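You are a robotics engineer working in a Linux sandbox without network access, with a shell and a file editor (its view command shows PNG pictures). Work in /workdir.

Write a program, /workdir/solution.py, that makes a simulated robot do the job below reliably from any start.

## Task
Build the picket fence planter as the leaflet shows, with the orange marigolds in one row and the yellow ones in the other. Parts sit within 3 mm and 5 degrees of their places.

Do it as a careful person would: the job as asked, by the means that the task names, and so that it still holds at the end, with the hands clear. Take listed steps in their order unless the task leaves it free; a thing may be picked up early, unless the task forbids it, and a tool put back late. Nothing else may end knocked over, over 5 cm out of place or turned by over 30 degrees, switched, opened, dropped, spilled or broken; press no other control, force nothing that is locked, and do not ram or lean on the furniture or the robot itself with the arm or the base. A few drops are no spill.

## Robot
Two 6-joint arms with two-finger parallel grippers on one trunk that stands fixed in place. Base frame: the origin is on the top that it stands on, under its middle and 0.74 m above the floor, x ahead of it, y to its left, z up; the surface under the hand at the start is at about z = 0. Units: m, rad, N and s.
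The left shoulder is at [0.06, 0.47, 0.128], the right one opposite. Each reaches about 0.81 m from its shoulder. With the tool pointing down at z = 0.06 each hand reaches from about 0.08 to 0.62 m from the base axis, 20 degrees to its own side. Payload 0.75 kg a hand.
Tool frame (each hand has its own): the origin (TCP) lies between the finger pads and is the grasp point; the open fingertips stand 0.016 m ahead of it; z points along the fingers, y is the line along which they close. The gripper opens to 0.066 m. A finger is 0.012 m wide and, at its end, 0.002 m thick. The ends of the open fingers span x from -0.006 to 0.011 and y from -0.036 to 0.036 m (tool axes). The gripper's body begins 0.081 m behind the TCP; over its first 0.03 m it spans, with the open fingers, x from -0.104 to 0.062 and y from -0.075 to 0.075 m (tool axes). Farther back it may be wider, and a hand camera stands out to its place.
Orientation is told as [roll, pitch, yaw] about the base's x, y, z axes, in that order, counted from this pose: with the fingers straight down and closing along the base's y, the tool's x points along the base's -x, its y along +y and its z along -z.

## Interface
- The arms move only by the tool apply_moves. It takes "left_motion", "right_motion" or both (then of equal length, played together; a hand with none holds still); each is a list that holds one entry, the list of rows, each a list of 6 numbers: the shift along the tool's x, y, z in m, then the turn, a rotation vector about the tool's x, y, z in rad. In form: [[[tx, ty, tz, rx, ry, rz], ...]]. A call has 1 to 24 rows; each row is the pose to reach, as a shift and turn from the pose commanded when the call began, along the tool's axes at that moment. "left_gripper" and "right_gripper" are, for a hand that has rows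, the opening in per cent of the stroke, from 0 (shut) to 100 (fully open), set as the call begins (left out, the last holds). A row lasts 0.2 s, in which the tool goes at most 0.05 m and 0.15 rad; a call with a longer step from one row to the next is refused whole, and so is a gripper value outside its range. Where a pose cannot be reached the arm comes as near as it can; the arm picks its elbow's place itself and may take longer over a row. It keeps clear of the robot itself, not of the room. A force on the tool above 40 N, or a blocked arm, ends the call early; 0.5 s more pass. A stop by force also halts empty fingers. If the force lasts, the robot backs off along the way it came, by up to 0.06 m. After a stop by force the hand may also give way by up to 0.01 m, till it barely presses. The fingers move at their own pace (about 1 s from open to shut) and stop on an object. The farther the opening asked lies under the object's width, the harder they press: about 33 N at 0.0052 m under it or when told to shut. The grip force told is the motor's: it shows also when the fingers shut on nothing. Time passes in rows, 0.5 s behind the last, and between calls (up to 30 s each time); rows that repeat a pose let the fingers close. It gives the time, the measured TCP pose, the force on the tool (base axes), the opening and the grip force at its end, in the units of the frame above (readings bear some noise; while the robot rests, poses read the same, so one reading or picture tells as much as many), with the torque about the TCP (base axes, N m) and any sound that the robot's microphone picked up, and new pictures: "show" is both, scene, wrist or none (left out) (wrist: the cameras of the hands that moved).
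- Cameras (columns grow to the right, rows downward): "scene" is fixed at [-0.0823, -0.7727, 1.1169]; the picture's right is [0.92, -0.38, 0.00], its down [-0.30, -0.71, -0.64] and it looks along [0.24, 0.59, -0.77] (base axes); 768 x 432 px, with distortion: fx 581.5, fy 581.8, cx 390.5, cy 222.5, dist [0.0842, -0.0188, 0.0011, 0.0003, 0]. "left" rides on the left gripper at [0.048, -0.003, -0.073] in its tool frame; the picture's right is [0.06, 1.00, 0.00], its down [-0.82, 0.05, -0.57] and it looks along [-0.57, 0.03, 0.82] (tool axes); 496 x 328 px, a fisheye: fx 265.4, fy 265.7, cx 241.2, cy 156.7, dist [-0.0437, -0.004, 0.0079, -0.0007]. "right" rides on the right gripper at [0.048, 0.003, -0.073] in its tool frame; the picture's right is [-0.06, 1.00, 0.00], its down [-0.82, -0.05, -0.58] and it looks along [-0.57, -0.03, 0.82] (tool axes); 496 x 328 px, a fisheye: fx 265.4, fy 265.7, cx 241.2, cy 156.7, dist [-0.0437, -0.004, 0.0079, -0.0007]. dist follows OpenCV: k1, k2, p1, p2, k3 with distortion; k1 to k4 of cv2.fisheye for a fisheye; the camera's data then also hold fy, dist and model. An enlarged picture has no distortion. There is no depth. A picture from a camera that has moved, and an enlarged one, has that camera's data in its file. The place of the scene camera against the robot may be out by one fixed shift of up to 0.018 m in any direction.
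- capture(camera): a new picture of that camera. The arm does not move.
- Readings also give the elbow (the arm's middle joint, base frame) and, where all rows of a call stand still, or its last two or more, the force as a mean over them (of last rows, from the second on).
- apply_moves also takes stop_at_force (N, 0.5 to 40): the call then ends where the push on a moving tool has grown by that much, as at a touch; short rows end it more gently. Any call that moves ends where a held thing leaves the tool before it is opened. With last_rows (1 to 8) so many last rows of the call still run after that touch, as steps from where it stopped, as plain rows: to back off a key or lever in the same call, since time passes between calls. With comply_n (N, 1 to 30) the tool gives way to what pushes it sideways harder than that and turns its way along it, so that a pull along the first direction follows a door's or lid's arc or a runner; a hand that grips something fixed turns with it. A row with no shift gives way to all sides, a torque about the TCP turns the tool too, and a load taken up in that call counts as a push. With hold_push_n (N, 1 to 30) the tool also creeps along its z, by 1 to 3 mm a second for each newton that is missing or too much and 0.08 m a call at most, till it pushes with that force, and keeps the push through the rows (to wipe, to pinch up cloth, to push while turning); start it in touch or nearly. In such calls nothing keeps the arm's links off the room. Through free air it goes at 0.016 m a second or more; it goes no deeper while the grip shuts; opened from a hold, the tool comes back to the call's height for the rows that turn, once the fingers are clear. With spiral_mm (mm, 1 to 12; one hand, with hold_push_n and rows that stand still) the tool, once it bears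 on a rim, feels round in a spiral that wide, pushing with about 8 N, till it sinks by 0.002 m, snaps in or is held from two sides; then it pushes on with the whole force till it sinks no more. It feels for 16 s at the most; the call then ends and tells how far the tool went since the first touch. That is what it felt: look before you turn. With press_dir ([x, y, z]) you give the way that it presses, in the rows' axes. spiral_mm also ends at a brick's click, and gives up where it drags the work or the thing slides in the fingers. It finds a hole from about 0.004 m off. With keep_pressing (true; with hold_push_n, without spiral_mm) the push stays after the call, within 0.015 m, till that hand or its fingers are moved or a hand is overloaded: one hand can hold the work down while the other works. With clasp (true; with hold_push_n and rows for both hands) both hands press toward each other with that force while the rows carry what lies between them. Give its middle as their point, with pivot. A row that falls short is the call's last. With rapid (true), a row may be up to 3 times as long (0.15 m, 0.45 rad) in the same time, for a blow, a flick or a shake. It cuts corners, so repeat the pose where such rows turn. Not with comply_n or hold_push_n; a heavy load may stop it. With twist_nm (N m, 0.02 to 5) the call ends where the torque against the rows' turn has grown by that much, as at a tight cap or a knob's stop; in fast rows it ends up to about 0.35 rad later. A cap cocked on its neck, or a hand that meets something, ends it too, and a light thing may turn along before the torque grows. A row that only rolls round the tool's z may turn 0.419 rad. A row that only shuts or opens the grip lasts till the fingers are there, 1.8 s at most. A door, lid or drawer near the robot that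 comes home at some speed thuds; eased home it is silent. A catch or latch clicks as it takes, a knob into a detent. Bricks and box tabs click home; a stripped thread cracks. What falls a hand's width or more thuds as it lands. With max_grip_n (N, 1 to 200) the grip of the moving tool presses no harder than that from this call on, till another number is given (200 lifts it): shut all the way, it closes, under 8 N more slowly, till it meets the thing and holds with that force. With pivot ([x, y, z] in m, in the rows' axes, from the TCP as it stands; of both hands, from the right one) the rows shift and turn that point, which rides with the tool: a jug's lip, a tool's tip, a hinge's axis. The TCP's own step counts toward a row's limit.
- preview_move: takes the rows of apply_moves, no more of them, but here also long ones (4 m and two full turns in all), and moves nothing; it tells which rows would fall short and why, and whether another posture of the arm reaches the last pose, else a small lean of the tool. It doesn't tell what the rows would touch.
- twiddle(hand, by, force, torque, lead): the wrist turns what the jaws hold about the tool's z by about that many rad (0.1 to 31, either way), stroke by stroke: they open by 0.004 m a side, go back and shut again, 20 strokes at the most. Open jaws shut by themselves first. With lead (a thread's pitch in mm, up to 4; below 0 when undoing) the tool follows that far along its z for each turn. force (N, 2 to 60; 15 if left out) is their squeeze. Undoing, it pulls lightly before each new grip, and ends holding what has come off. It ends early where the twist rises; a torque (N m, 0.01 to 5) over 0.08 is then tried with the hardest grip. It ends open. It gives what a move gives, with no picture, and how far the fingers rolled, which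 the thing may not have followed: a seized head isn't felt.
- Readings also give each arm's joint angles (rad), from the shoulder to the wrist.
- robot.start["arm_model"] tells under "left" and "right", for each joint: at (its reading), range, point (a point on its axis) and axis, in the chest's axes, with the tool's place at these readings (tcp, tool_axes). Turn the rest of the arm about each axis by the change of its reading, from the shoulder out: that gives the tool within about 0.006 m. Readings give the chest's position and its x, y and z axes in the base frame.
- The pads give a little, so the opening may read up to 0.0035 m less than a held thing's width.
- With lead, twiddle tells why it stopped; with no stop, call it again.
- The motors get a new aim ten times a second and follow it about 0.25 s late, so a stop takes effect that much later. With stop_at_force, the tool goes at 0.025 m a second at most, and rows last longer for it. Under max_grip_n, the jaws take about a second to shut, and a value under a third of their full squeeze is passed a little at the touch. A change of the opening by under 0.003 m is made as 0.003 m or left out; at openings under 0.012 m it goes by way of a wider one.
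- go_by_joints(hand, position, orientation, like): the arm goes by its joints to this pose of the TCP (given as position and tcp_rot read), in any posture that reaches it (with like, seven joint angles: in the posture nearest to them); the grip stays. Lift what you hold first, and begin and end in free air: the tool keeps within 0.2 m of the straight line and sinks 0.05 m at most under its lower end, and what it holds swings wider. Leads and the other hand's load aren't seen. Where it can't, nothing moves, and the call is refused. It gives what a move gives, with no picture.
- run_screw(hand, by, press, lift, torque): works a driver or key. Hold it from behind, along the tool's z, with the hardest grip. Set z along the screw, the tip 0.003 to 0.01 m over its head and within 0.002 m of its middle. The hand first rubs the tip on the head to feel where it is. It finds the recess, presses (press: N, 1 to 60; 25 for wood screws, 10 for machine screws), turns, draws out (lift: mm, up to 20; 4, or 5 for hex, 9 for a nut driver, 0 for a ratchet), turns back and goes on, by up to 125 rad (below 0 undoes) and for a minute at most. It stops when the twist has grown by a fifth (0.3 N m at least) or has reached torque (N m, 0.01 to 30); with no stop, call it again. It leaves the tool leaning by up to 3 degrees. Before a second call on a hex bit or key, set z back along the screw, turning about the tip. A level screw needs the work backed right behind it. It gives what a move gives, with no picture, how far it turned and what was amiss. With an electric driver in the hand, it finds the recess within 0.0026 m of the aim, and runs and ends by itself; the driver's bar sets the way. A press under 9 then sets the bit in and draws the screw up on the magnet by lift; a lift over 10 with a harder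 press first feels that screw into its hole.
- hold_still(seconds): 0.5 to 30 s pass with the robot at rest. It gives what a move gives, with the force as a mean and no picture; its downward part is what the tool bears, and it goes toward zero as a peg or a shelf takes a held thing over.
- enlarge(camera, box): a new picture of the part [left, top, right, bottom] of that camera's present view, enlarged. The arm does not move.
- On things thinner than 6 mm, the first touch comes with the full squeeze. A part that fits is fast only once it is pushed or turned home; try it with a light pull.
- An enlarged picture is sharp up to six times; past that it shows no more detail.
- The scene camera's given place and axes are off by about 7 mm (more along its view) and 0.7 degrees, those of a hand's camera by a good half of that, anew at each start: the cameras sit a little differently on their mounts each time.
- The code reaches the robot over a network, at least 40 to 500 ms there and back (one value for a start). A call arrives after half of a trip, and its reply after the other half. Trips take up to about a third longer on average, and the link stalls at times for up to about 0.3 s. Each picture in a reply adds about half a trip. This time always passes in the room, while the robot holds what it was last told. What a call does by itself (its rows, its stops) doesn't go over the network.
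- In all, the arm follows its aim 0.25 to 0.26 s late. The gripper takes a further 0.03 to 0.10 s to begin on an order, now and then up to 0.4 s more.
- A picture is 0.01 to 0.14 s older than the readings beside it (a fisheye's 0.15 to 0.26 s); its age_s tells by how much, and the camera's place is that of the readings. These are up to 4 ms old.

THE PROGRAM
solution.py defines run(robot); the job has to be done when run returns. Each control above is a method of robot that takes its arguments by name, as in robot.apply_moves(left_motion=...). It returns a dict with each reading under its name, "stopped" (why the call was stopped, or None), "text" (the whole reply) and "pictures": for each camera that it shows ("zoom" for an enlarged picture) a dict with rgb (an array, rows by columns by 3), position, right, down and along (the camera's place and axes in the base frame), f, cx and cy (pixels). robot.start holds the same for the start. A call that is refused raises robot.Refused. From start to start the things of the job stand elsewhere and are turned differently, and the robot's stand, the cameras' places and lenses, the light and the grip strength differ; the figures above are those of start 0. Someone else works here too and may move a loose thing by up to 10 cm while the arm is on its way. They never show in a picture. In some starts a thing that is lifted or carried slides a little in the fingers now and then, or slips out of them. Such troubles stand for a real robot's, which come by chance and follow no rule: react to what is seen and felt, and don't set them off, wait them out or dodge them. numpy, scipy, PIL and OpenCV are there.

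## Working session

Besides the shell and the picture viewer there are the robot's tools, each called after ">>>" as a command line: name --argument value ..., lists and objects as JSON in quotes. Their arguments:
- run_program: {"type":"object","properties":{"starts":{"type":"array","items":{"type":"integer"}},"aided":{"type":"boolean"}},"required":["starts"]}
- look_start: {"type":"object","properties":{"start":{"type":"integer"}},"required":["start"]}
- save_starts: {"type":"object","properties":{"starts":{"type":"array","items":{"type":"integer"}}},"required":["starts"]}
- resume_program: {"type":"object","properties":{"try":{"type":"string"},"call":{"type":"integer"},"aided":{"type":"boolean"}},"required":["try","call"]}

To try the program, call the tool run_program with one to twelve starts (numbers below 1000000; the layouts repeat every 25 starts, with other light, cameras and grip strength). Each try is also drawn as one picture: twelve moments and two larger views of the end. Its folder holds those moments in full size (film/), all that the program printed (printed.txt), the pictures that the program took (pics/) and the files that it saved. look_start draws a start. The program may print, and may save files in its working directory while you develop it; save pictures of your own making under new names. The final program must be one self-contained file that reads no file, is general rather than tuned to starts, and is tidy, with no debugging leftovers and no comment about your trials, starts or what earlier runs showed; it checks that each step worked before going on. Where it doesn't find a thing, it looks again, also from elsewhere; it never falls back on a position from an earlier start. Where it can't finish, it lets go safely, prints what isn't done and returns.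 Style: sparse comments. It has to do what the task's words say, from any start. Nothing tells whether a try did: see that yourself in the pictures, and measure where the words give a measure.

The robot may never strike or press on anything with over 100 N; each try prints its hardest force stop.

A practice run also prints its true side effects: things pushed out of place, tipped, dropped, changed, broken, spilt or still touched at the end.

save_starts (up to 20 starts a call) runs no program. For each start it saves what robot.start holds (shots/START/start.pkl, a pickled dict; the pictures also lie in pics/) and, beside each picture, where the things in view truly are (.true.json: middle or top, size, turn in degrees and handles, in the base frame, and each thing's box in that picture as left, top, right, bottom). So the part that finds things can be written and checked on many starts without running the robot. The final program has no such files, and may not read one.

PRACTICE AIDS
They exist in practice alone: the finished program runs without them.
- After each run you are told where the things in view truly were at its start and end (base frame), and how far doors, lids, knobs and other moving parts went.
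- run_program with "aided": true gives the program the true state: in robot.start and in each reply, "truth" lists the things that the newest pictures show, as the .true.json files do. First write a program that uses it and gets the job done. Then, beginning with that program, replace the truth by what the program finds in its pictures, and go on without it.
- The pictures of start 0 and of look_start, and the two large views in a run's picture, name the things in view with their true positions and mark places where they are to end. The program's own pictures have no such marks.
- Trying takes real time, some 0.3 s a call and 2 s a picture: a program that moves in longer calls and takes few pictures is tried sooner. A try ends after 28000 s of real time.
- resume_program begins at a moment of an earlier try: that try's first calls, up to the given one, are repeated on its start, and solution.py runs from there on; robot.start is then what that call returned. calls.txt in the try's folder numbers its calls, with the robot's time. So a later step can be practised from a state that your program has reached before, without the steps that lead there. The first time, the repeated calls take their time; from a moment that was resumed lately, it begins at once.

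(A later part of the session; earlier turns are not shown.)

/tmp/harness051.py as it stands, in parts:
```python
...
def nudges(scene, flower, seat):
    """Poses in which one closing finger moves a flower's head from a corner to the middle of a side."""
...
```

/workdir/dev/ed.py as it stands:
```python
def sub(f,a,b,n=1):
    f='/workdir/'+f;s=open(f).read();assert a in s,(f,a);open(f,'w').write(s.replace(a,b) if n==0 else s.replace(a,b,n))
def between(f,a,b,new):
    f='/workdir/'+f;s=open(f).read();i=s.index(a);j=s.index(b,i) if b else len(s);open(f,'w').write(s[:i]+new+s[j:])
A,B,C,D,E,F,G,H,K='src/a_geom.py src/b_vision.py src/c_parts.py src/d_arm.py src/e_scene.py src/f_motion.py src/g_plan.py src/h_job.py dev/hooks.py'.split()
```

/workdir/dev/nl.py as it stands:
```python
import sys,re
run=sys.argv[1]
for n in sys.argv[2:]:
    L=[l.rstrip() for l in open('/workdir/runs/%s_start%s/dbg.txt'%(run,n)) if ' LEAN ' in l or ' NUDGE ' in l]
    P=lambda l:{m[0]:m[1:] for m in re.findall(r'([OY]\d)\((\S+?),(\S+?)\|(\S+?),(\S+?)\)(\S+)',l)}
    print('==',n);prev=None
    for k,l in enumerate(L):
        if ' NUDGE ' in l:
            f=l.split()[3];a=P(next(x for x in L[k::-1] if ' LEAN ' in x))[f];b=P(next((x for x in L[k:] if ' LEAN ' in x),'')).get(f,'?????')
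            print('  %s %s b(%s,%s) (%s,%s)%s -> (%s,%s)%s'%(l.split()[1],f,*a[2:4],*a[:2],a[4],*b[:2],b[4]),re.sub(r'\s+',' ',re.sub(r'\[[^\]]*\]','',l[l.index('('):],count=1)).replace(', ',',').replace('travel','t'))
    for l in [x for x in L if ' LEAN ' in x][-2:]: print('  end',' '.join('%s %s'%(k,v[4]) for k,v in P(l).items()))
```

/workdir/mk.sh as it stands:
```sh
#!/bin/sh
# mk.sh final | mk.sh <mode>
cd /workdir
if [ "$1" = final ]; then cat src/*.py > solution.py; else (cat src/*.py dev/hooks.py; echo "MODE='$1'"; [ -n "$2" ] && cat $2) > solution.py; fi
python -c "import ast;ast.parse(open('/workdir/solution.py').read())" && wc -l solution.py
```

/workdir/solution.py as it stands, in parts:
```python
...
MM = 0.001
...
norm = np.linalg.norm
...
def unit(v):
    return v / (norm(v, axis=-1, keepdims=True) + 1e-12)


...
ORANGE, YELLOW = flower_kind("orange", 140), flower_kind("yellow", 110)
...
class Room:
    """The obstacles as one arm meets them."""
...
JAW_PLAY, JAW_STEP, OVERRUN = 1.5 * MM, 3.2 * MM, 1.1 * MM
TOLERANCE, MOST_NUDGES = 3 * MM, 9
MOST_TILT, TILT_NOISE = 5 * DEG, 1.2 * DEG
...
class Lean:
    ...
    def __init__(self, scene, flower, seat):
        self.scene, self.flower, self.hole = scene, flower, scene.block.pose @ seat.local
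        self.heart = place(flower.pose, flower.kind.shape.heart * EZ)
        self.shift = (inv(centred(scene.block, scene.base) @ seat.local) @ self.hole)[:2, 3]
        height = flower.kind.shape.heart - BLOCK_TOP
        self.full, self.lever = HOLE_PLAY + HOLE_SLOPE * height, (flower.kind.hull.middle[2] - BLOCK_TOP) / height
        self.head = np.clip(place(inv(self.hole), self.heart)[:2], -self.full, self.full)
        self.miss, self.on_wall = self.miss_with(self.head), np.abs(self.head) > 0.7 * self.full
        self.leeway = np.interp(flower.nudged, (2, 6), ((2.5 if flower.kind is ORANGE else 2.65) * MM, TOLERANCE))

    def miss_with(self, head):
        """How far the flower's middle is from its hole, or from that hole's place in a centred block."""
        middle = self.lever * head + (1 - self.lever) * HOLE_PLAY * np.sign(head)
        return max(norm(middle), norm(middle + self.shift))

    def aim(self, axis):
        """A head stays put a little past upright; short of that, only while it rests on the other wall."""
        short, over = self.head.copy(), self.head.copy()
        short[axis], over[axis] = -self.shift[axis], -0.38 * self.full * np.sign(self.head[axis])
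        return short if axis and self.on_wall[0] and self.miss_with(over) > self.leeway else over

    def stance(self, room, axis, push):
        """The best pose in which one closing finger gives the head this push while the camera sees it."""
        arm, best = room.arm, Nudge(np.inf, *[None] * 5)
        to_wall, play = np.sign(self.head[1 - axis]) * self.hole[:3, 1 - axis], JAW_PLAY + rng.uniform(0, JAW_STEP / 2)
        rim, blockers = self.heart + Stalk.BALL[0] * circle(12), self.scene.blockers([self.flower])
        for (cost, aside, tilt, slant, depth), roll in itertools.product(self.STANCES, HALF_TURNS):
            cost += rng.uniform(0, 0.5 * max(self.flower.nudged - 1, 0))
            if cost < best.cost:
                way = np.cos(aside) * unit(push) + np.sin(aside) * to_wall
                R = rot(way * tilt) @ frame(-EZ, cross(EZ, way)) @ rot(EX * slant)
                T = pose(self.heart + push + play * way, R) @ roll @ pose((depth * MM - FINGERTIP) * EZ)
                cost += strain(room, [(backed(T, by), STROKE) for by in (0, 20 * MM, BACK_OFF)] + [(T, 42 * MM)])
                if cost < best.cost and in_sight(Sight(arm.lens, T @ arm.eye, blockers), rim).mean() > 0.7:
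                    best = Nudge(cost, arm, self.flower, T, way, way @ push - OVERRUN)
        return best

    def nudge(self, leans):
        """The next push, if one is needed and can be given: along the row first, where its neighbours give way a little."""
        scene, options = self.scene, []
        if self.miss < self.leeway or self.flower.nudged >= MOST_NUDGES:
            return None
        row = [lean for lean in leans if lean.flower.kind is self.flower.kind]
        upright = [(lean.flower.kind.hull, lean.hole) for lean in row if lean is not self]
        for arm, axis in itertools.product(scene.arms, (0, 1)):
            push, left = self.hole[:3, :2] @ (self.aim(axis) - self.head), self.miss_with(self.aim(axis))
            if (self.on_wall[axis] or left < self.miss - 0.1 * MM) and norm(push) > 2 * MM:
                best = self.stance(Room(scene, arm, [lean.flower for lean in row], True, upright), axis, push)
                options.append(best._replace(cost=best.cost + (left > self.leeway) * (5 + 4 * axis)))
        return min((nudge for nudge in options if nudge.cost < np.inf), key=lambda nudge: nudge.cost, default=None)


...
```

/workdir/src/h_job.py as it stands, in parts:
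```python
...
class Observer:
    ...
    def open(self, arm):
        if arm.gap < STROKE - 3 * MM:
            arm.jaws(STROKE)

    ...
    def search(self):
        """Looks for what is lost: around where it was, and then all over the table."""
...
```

```bash
cd /workdir/dev; cat /tmp/a.txt /tmp/b.txt > cn56.txt; python nl.py 054 $(seq 225 236) > nl54.txt 2>&1; python nl.py 055 231 $(seq 237 247) > nl55.txt; cat > pol.py <<'E'
"""Offline comparison of nudge policies; outcomes are drawn from the most similar logged nudges."""
import numpy as np,re,sys
n=np.linalg.norm;rg=np.random.default_rng(1)
L={(k,a):[] for k in 'OY' for a in (0,1)}
def add(k,a,h0,h1,t):
    s=np.where(np.array(h0)<0,-1,1);h0,h1=h0*s,h1*s;L[k,a].append((h0[a],h0[1-a],t,h1[a]-h0[a],h1[1-a]-h0[1-a]))
for f in ('nl54.txt','nl55.txt'):
    for l in open(f):
        m=re.search(r' ([OY])\d b\S+ \((\S+?),(\S+?)\)\S+ -> \(([-\d.]+),([-\d.]+)\)\S+ \((\d),.* t (\S+)',l)
        if m: v=np.array(m.groups()[1:],float);add(m[1],int(v[4]),v[:2],v[2:4],v[5])
prev={}
for l in open('cn56.txt'):
    if l.startswith('=='): prev={};continue
    f=l.split()[0];w,h=[np.array(x.split(),float) for x in re.findall(r'\[(.*?)\]',l)[:2]];a=int(abs(w[1])>abs(w[0]))
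    if f in prev: add('O',a,prev[f],h,abs(prev[f][a])+1.1)
    prev[f]=h
L={k:np.array(v) for k,v in L.items()}
if __name__=='__main__':
  for k,v in L.items():
    for lo,hi in ((0,.55),(.55,.75),(.75,2)):
        full=5.97 if k[0]=='O' else 4.29;u=v[(v[:,0]>=lo*full)&(v[:,0]<hi*full)];c=u[u[:,1]<.7*full]
        if len(u): print(k,'from',(lo,hi),len(u),'moved',np.percentile(-u[:,3],(15,50,85)).round(1),'cross (off wall)',len(c),np.percentile(c[:,4],(15,50,85)).round(1) if len(c) else '')
def run(k,P,shift):
    h_,mid=(126.5,70) if k=='O' else (96.5,55);full=.9+.056*(h_-36);lev=(mid-36)/(h_-36)
    def miss(h,sh):
        m=lev*h+(1-lev)*.9*np.sign(h);return max(n(m),n(m+sh))
    H=full*rg.choice([-1,1],2)*np.where(rg.random(2)<.8,1,rg.random(2));c=0;cost=np.array([rg.uniform(.4,2.5),rg.uniform(0,.5)])
    while True:
        sh=shift+rg.normal(size=2)*.12;h=np.clip(H+rg.normal(size=2)*.3,-full,full)
        lee=np.interp(c,P['n'],[P['t'][k=='Y'],*P['l']]);m=miss(h,sh);wall=abs(h)>.7*full
        if m<lee or c>=P['most']: break
        opts=[]
        for a in (0,1):
            s,o=h.copy(),h.copy();s[a]=-sh[a];o[a]=-.38*full*np.sign(h[a])
            aim=s if a and P['short'](wall) and miss(o,sh)>lee else o;p=aim-h
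            left=miss(h+p/(n(p)+1e-9)*max(n(p),P['jump']*full),sh)
            if (wall[a] or left<m-.1 or P.get('any') and m>lee+.1) and n(p)>2: opts.append((cost[a]+rg.uniform(0,.2*min(c,5))+(left>lee)*(5+4*a),a,p[a]))
        if not opts: break
        _,a,p=min(opts);v=L[k,a];s=np.where(H<0,-1,1)
        d=((v[:,0]-abs(H[a]))/1.0)**2+((v[:,1]-abs(H[1-a]))/2)**2+((v[:,2]-abs(p)+1.1)/1.2)**2
        r=v[rg.choice(np.argsort(d)[:9])]
        H[a]+=s[a]*r[3];H[1-a]+=s[1-a]*r[4];H=np.clip(H+rg.normal(size=2)*.3,-full,full);c+=1
    return miss(H,shift),c
old=dict(n=(2,6),t=(2.5,2.65),l=(3,),most=9,short=lambda w:w[0],jump=0)
ramp=dict(old,n=(3,8,14),l=(2.75,3),most=14)
p2=dict(ramp,short=lambda w:w.all(),jump=1.05)
POL=dict(old=old,ramp=ramp,p2=p2,p2noshort=dict(p2,short=lambda w:False),p2any=dict(p2,any=1),p2any26=dict(p2,any=1,t=(2.6,2.65)),p2j12=dict(p2,any=1,jump=1.2))
if __name__=='__main__':
  for k in 'OY':
    for name,P in POL.items():
        R=np.array([run(k,P,np.clip(rg.normal(size=2)*.75,-1,1)) for _ in range(3000)])
        print(k,'%-10s >3: %.2f%%  >2.8: %.1f%%  nudges %.2f  >=7: %.1f%%'%(name,100*(R[:,0]>3).mean(),100*(R[:,0]>2.8).mean(),R[:,1].mean(),100*(R[:,1]>=7).mean()),flush=True)
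E
python pol.py
```

```text
('O', 0) from (0, 0.55) 9 moved [7.1 7.5 8.9] cross (off wall) 2 [0.2 0.9 1.6]
('O', 0) from (0.55, 0.75) 12 moved [6.4 7.6 8.4] cross (off wall) 5 [-2.8  0.1  0.9]
('O', 0) from (0.75, 2) 63 moved [6.3 7.5 8.9] cross (off wall) 19 [-6.8  1.1  3. ]
('O', 1) from (0, 0.55) 18 moved [5.8 7.1 7.8] cross (off wall) 7 [0.  0.2 0.9]
('O', 1) from (0.55, 0.75) 20 moved [6.2 6.4 7.6] cross (off wall) 6 [-0.1  0.4  0.9]
('O', 1) from (0.75, 2) 91 moved [6.  7.  8.3] cross (off wall) 60 [-0.2  0.3  0.8]
('Y', 0) from (0, 0.55) 2 moved [2.5 3.  3.5] cross (off wall) 0 
('Y', 0) from (0.55, 0.75) 2 moved [5.9 6.1 6.3] cross (off wall) 1 [-4.9 -4.9 -4.9]
('Y', 0) from (0.75, 2) 22 moved [4.7 5.3 6.5] cross (off wall) 9 [0.1 0.6 1.5]
('Y', 1) from (0, 0.55) 1 moved [4.7 4.7 4.7] cross (off wall) 0 
('Y', 1) from (0.55, 0.75) 3 moved [2.7 4.6 5.4] cross (off wall) 0 
('Y', 1) from (0.75, 2) 27 moved [0.6 4.9 5.5] cross (off wall) 2 [0.1 1.5 2.9]
O old        >3: 1.70%  >2.8: 6.9%  nudges 3.10  >=7: 6.1%
O ramp       >3: 0.50%  >2.8: 2.3%  nudges 3.58  >=7: 14.6%
O p2         >3: 0.30%  >2.8: 2.4%  nudges 3.17  >=7: 8.8%
O p2noshort  >3: 0.27%  >2.8: 2.3%  nudges 3.31  >=7: 11.2%
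O p2any      >3: 0.37%  >2.8: 2.8%  nudges 3.85  >=7: 18.7%
O p2any26    >3: 0.43%  >2.8: 2.2%  nudges 3.31  >=7: 12.2%
O p2j12      >3: 0.97%  >2.8: 3.2%  nudges 3.99  >=7: 19.8%
Y old        >3: 0.10%  >2.8: 1.0%  nudges 0.92  >=7: 0.0%
Y ramp       >3: 0.07%  >2.8: 0.9%  nudges 0.93  >=7: 0.0%
Y p2         >3: 0.03%  >2.8: 0.8%  nudges 0.87  >=7: 0.0%
Y p2noshort  >3: 0.00%  >2.8: 0.6%  nudges 0.87  >=7: 0.0%
Y p2any      >3: 0.13%  >2.8: 0.9%  nudges 0.89  >=7: 0.0%
Y p2any26    >3: 0.07%  >2.8: 0.4%  nudges 0.87  >=7: 0.0%
Y p2j12      >3: 0.10%  >2.8: 1.0%  nudges 0.87  >=7: 0.0%
```

```bash
cd /workdir/dev; cat > pol2.py <<'E'
from pol import *
Q=dict(j105=p2,j10=dict(p2,jump=1.0),j12=dict(p2,jump=1.2),t26=dict(p2,t=(2.6,2.65)),t26j12=dict(p2,t=(2.6,2.65),jump=1.2),
 flat=dict(p2,n=(2,6),l=(2.75,),most=14),flat26=dict(p2,n=(2,6),t=(2.6,2.65),l=(2.75,),most=14),
 early=dict(p2,n=(2,6,14),l=(2.7,2.9),most=14),early26=dict(p2,n=(2,6,14),t=(2.6,2.65),l=(2.7,2.9),most=14),
 flatns=dict(p2,n=(2,6),t=(2.6,2.65),l=(2.75,),most=14,short=lambda w:False))
for name,P in list(Q.items())[int(sys.argv[1])::2]:
    R=np.array([run('O',P,np.clip(rg.normal(size=2)*.75,-1,1)) for _ in range(12000)])
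    print('%-10s >3: %.2f%%  >2.8: %.1f%%  nudges %.2f  >=7: %.1f%%  cap %.2f%%'%(name,100*(R[:,0]>3).mean(),100*(R[:,0]>2.8).mean(),R[:,1].mean(),100*(R[:,1]>=7).mean(),100*(R[:,1]>=14).mean()),flush=True)
E
python pol2.py 0 > /tmp/a.txt & python pol2.py 1 > /tmp/b.txt; wait; cat /tmp/a.txt /tmp/b.txt
```

```text
j105       >3: 0.26%  >2.8: 2.2%  nudges 3.17  >=7: 9.3%  cap 0.18%
j12        >3: 0.82%  >2.8: 4.5%  nudges 2.83  >=7: 5.9%  cap 0.07%
t26j12     >3: 0.84%  >2.8: 4.5%  nudges 2.70  >=7: 4.7%  cap 0.03%
flat26     >3: 0.25%  >2.8: 2.1%  nudges 2.83  >=7: 5.7%  cap 0.16%
early26    >3: 0.30%  >2.8: 2.5%  nudges 2.87  >=7: 6.2%  cap 0.17%
j10        >3: 0.30%  >2.8: 1.7%  nudges 3.21  >=7: 10.1%  cap 0.27%
t26        >3: 0.18%  >2.8: 1.9%  nudges 2.88  >=7: 6.7%  cap 0.07%
flat       >3: 0.27%  >2.8: 2.2%  nudges 3.04  >=7: 6.7%  cap 0.25%
early      >3: 0.21%  >2.8: 2.0%  nudges 3.10  >=7: 8.2%  cap 0.18%
flatns     >3: 0.23%  >2.8: 2.4%  nudges 3.02  >=7: 7.7%  cap 0.29%
```

```bash
cd /workdir/dev && python - <<'E'
from ed import *
sub(G,'TOLERANCE, MOST_NUDGES = 3 * MM, 9','TOLERANCE, MOST_NUDGES = 3 * MM, 14')
sub(G,'np.interp(flower.nudged, (2, 6), ((2.5 if flower.kind is ORANGE else 2.65) * MM, TOLERANCE))','TOLERANCE - np.interp(flower.nudged, (2, 6), (0.4, 0.25)) * MM')
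sub(G,'''        return short if axis and self.on_wall[0] and self.miss_with(over) > self.leeway else over
''','''        return short if axis and self.on_wall.all() and self.miss_with(over) > self.leeway else over

    def miss_after(self, push):
        """A touched head coasts at least as far as from upright to a wall."""
        return self.miss_with(self.head + unit(push) * max(norm(push), self.full))
''')
sub(G,'0.5 * max(self.flower.nudged - 1, 0)','0.5 * np.clip(self.flower.nudged - 1, 0, 5)')
sub(G,'''            push, left = self.hole[:3, :2] @ (self.aim(axis) - self.head), self.miss_with(self.aim(axis))
            if (self.on_wall[axis] or left < self.miss - 0.1 * MM) and norm(push) > 2 * MM:
                best = self.stance(Room(scene, arm, [lean.flower for lean in row], True, upright), axis, push)
''','''            push = self.aim(axis) - self.head
            left = self.miss_after(push)
            if (self.on_wall[axis] or left < self.miss - 0.1 * MM) and norm(push) > 2 * MM:
                room = Room(scene, arm, [lean.flower for lean in row], True, upright)
                best = self.stance(room, axis, self.hole[:3, :2] @ push)
''')
E
cd /workdir; ./mk.sh final; sed -n '/^class Lean/,/^def clear_seats/p' solution.py; cd dev; python - <<'E'
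# dead ends: states over the tolerance with no push on offer
import numpy as np,itertools
n=np.linalg.norm
for k,h_,mid in (('O',126.5,70),('Y',96.5,55)):
    full=.9+.056*(h_-36);lev=(mid-36)/(h_-36);worst=(0,)
    def miss(h,sh):
        m=lev*h+(1-lev)*.9*np.sign(h);return max(n(m),n(m+sh))
    g=np.linspace(-full,full,30)
    for sh in itertools.product(np.linspace(0,1.1,6),repeat=2):
        sh=np.array(sh)
        for h in itertools.product(g,g):
            h=np.array(h);m=miss(h,sh)
            if m>2.6 and not (abs(h)>.7*full).any():
                ok=False
                for a in (0,1):
                    p=np.zeros(2);p[a]=-.38*full*np.sign(h[a])-h[a]
                    ok|=miss(h+p/n(p)*max(n(p),full),sh)<m-.1 and n(p)>2
                if not ok: worst=max(worst,(m,*h.round(1),*sh.round(1)))
    print(k,np.round(worst,2))
E
```

```text
2126 solution.py
class Lean:
    """How a flower leans in its square hole, in the block's axes, and how to right it."""
    STANCES = sorted((5 * aside ** 2 + 0.2 * tilt ** 2 + abs(slant) + 0.02 * (5 - depth) ** 2, aside, tilt, slant, depth)
                     for aside in (0, 0.2, -0.2, 0.4, 0.55) for tilt in np.arange(-72, 73, 12) * DEG
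                     for slant in (0, 0.2, -0.2, 0.4, -0.4) for depth in (5, 1, -2))

    def __init__(self, scene, flower, seat):
        self.scene, self.flower, self.hole = scene, flower, scene.block.pose @ seat.local
        self.heart = place(flower.pose, flower.kind.shape.heart * EZ)
        self.shift = (inv(centred(scene.block, scene.base) @ seat.local) @ self.hole)[:2, 3]
        height = flower.kind.shape.heart - BLOCK_TOP
        self.full, self.lever = HOLE_PLAY + HOLE_SLOPE * height, (flower.kind.hull.middle[2] - BLOCK_TOP) / height
        self.head = np.clip(place(inv(self.hole), self.heart)[:2], -self.full, self.full)
        self.miss, self.on_wall = self.miss_with(self.head), np.abs(self.head) > 0.7 * self.full
        self.leeway = TOLERANCE - np.interp(flower.nudged, (2, 6), (0.4, 0.25)) * MM

    def miss_with(self, head):
        """How far the flower's middle is from its hole, or from that hole's place in a centred block."""
        middle = self.lever * head + (1 - self.lever) * HOLE_PLAY * np.sign(head)
        return max(norm(middle), norm(middle + self.shift))

    def aim(self, axis):
        """A head stays put a little past upright; short of that, only while it rests on the other wall."""
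        short, over = self.head.copy(), self.head.copy()
        short[axis], over[axis] = -self.shift[axis], -0.38 * self.full * np.sign(self.head[axis])
        return short if axis and self.on_wall.all() and self.miss_with(over) > self.leeway else over

    def miss_after(self, push):
        """A touched head coasts at least as far as from upright to a wall."""
        return self.miss_with(self.head + unit(push) * max(norm(push), self.full))

    def stance(self, room, axis, push):
        """The best pose in which one closing finger gives the head this push while the camera sees it."""
        arm, best = room.arm, Nudge(np.inf, *[None] * 5)
        to_wall, play = np.sign(self.head[1 - axis]) * self.hole[:3, 1 - axis], JAW_PLAY + rng.uniform(0, JAW_STEP / 2)
        rim, blockers = self.heart + Stalk.BALL[0] * circle(12), self.scene.blockers([self.flower])
        for (cost, aside, tilt, slant, depth), roll in itertools.product(self.STANCES, HALF_TURNS):
            cost += rng.uniform(0, 0.5 * np.clip(self.flower.nudged - 1, 0, 5))
            if cost < best.cost:
                way = np.cos(aside) * unit(push) + np.sin(aside) * to_wall
                R = rot(way * tilt) @ frame(-EZ, cross(EZ, way)) @ rot(EX * slant)
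                T = pose(self.heart + push + play * way, R) @ roll @ pose((depth * MM - FINGERTIP) * EZ)
                cost += strain(room, [(backed(T, by), STROKE) for by in (0, 20 * MM, BACK_OFF)] + [(T, 42 * MM)])
                if cost < best.cost and in_sight(Sight(arm.lens, T @ arm.eye, blockers), rim).mean() > 0.7:
                    best = Nudge(cost, arm, self.flower, T, way, way @ push - OVERRUN)
        return best

    def nudge(self, leans):
        """The next push, if one is needed and can be given: along the row first, where its neighbours give way a little."""
        scene, options = self.scene, []
        if self.miss < self.leeway or self.flower.nudged >= MOST_NUDGES:
            return None
        row = [lean for lean in leans if lean.flower.kind is self.flower.kind]
        upright = [(lean.flower.kind.hull, lean.hole) for lean in row if lean is not self]
        for arm, axis in itertools.product(scene.arms, (0, 1)):
            push = self.aim(axis) - self.head
            left = self.miss_after(push)
            if (self.on_wall[axis] or left < self.miss - 0.1 * MM) and norm(push) > 2 * MM:
                room = Room(scene, arm, [lean.flower for lean in row], True, upright)
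                best = self.stance(room, axis, self.hole[:3, :2] @ push)
                options.append(best._replace(cost=best.cost + (left > self.leeway) * (5 + 4 * axis)))
        return min((nudge for nudge in options if nudge.cost < np.inf), key=lambda nudge: nudge.cost, default=None)


def clear_seats(scene, arm):
O [ 2.88  1.9  -3.5   1.1   0.2 ]
Y [0]
```

```bash
cd /workdir; cp solution.py old/solution_057.py; cp -r src old/src16
```

```text
(no output)
```

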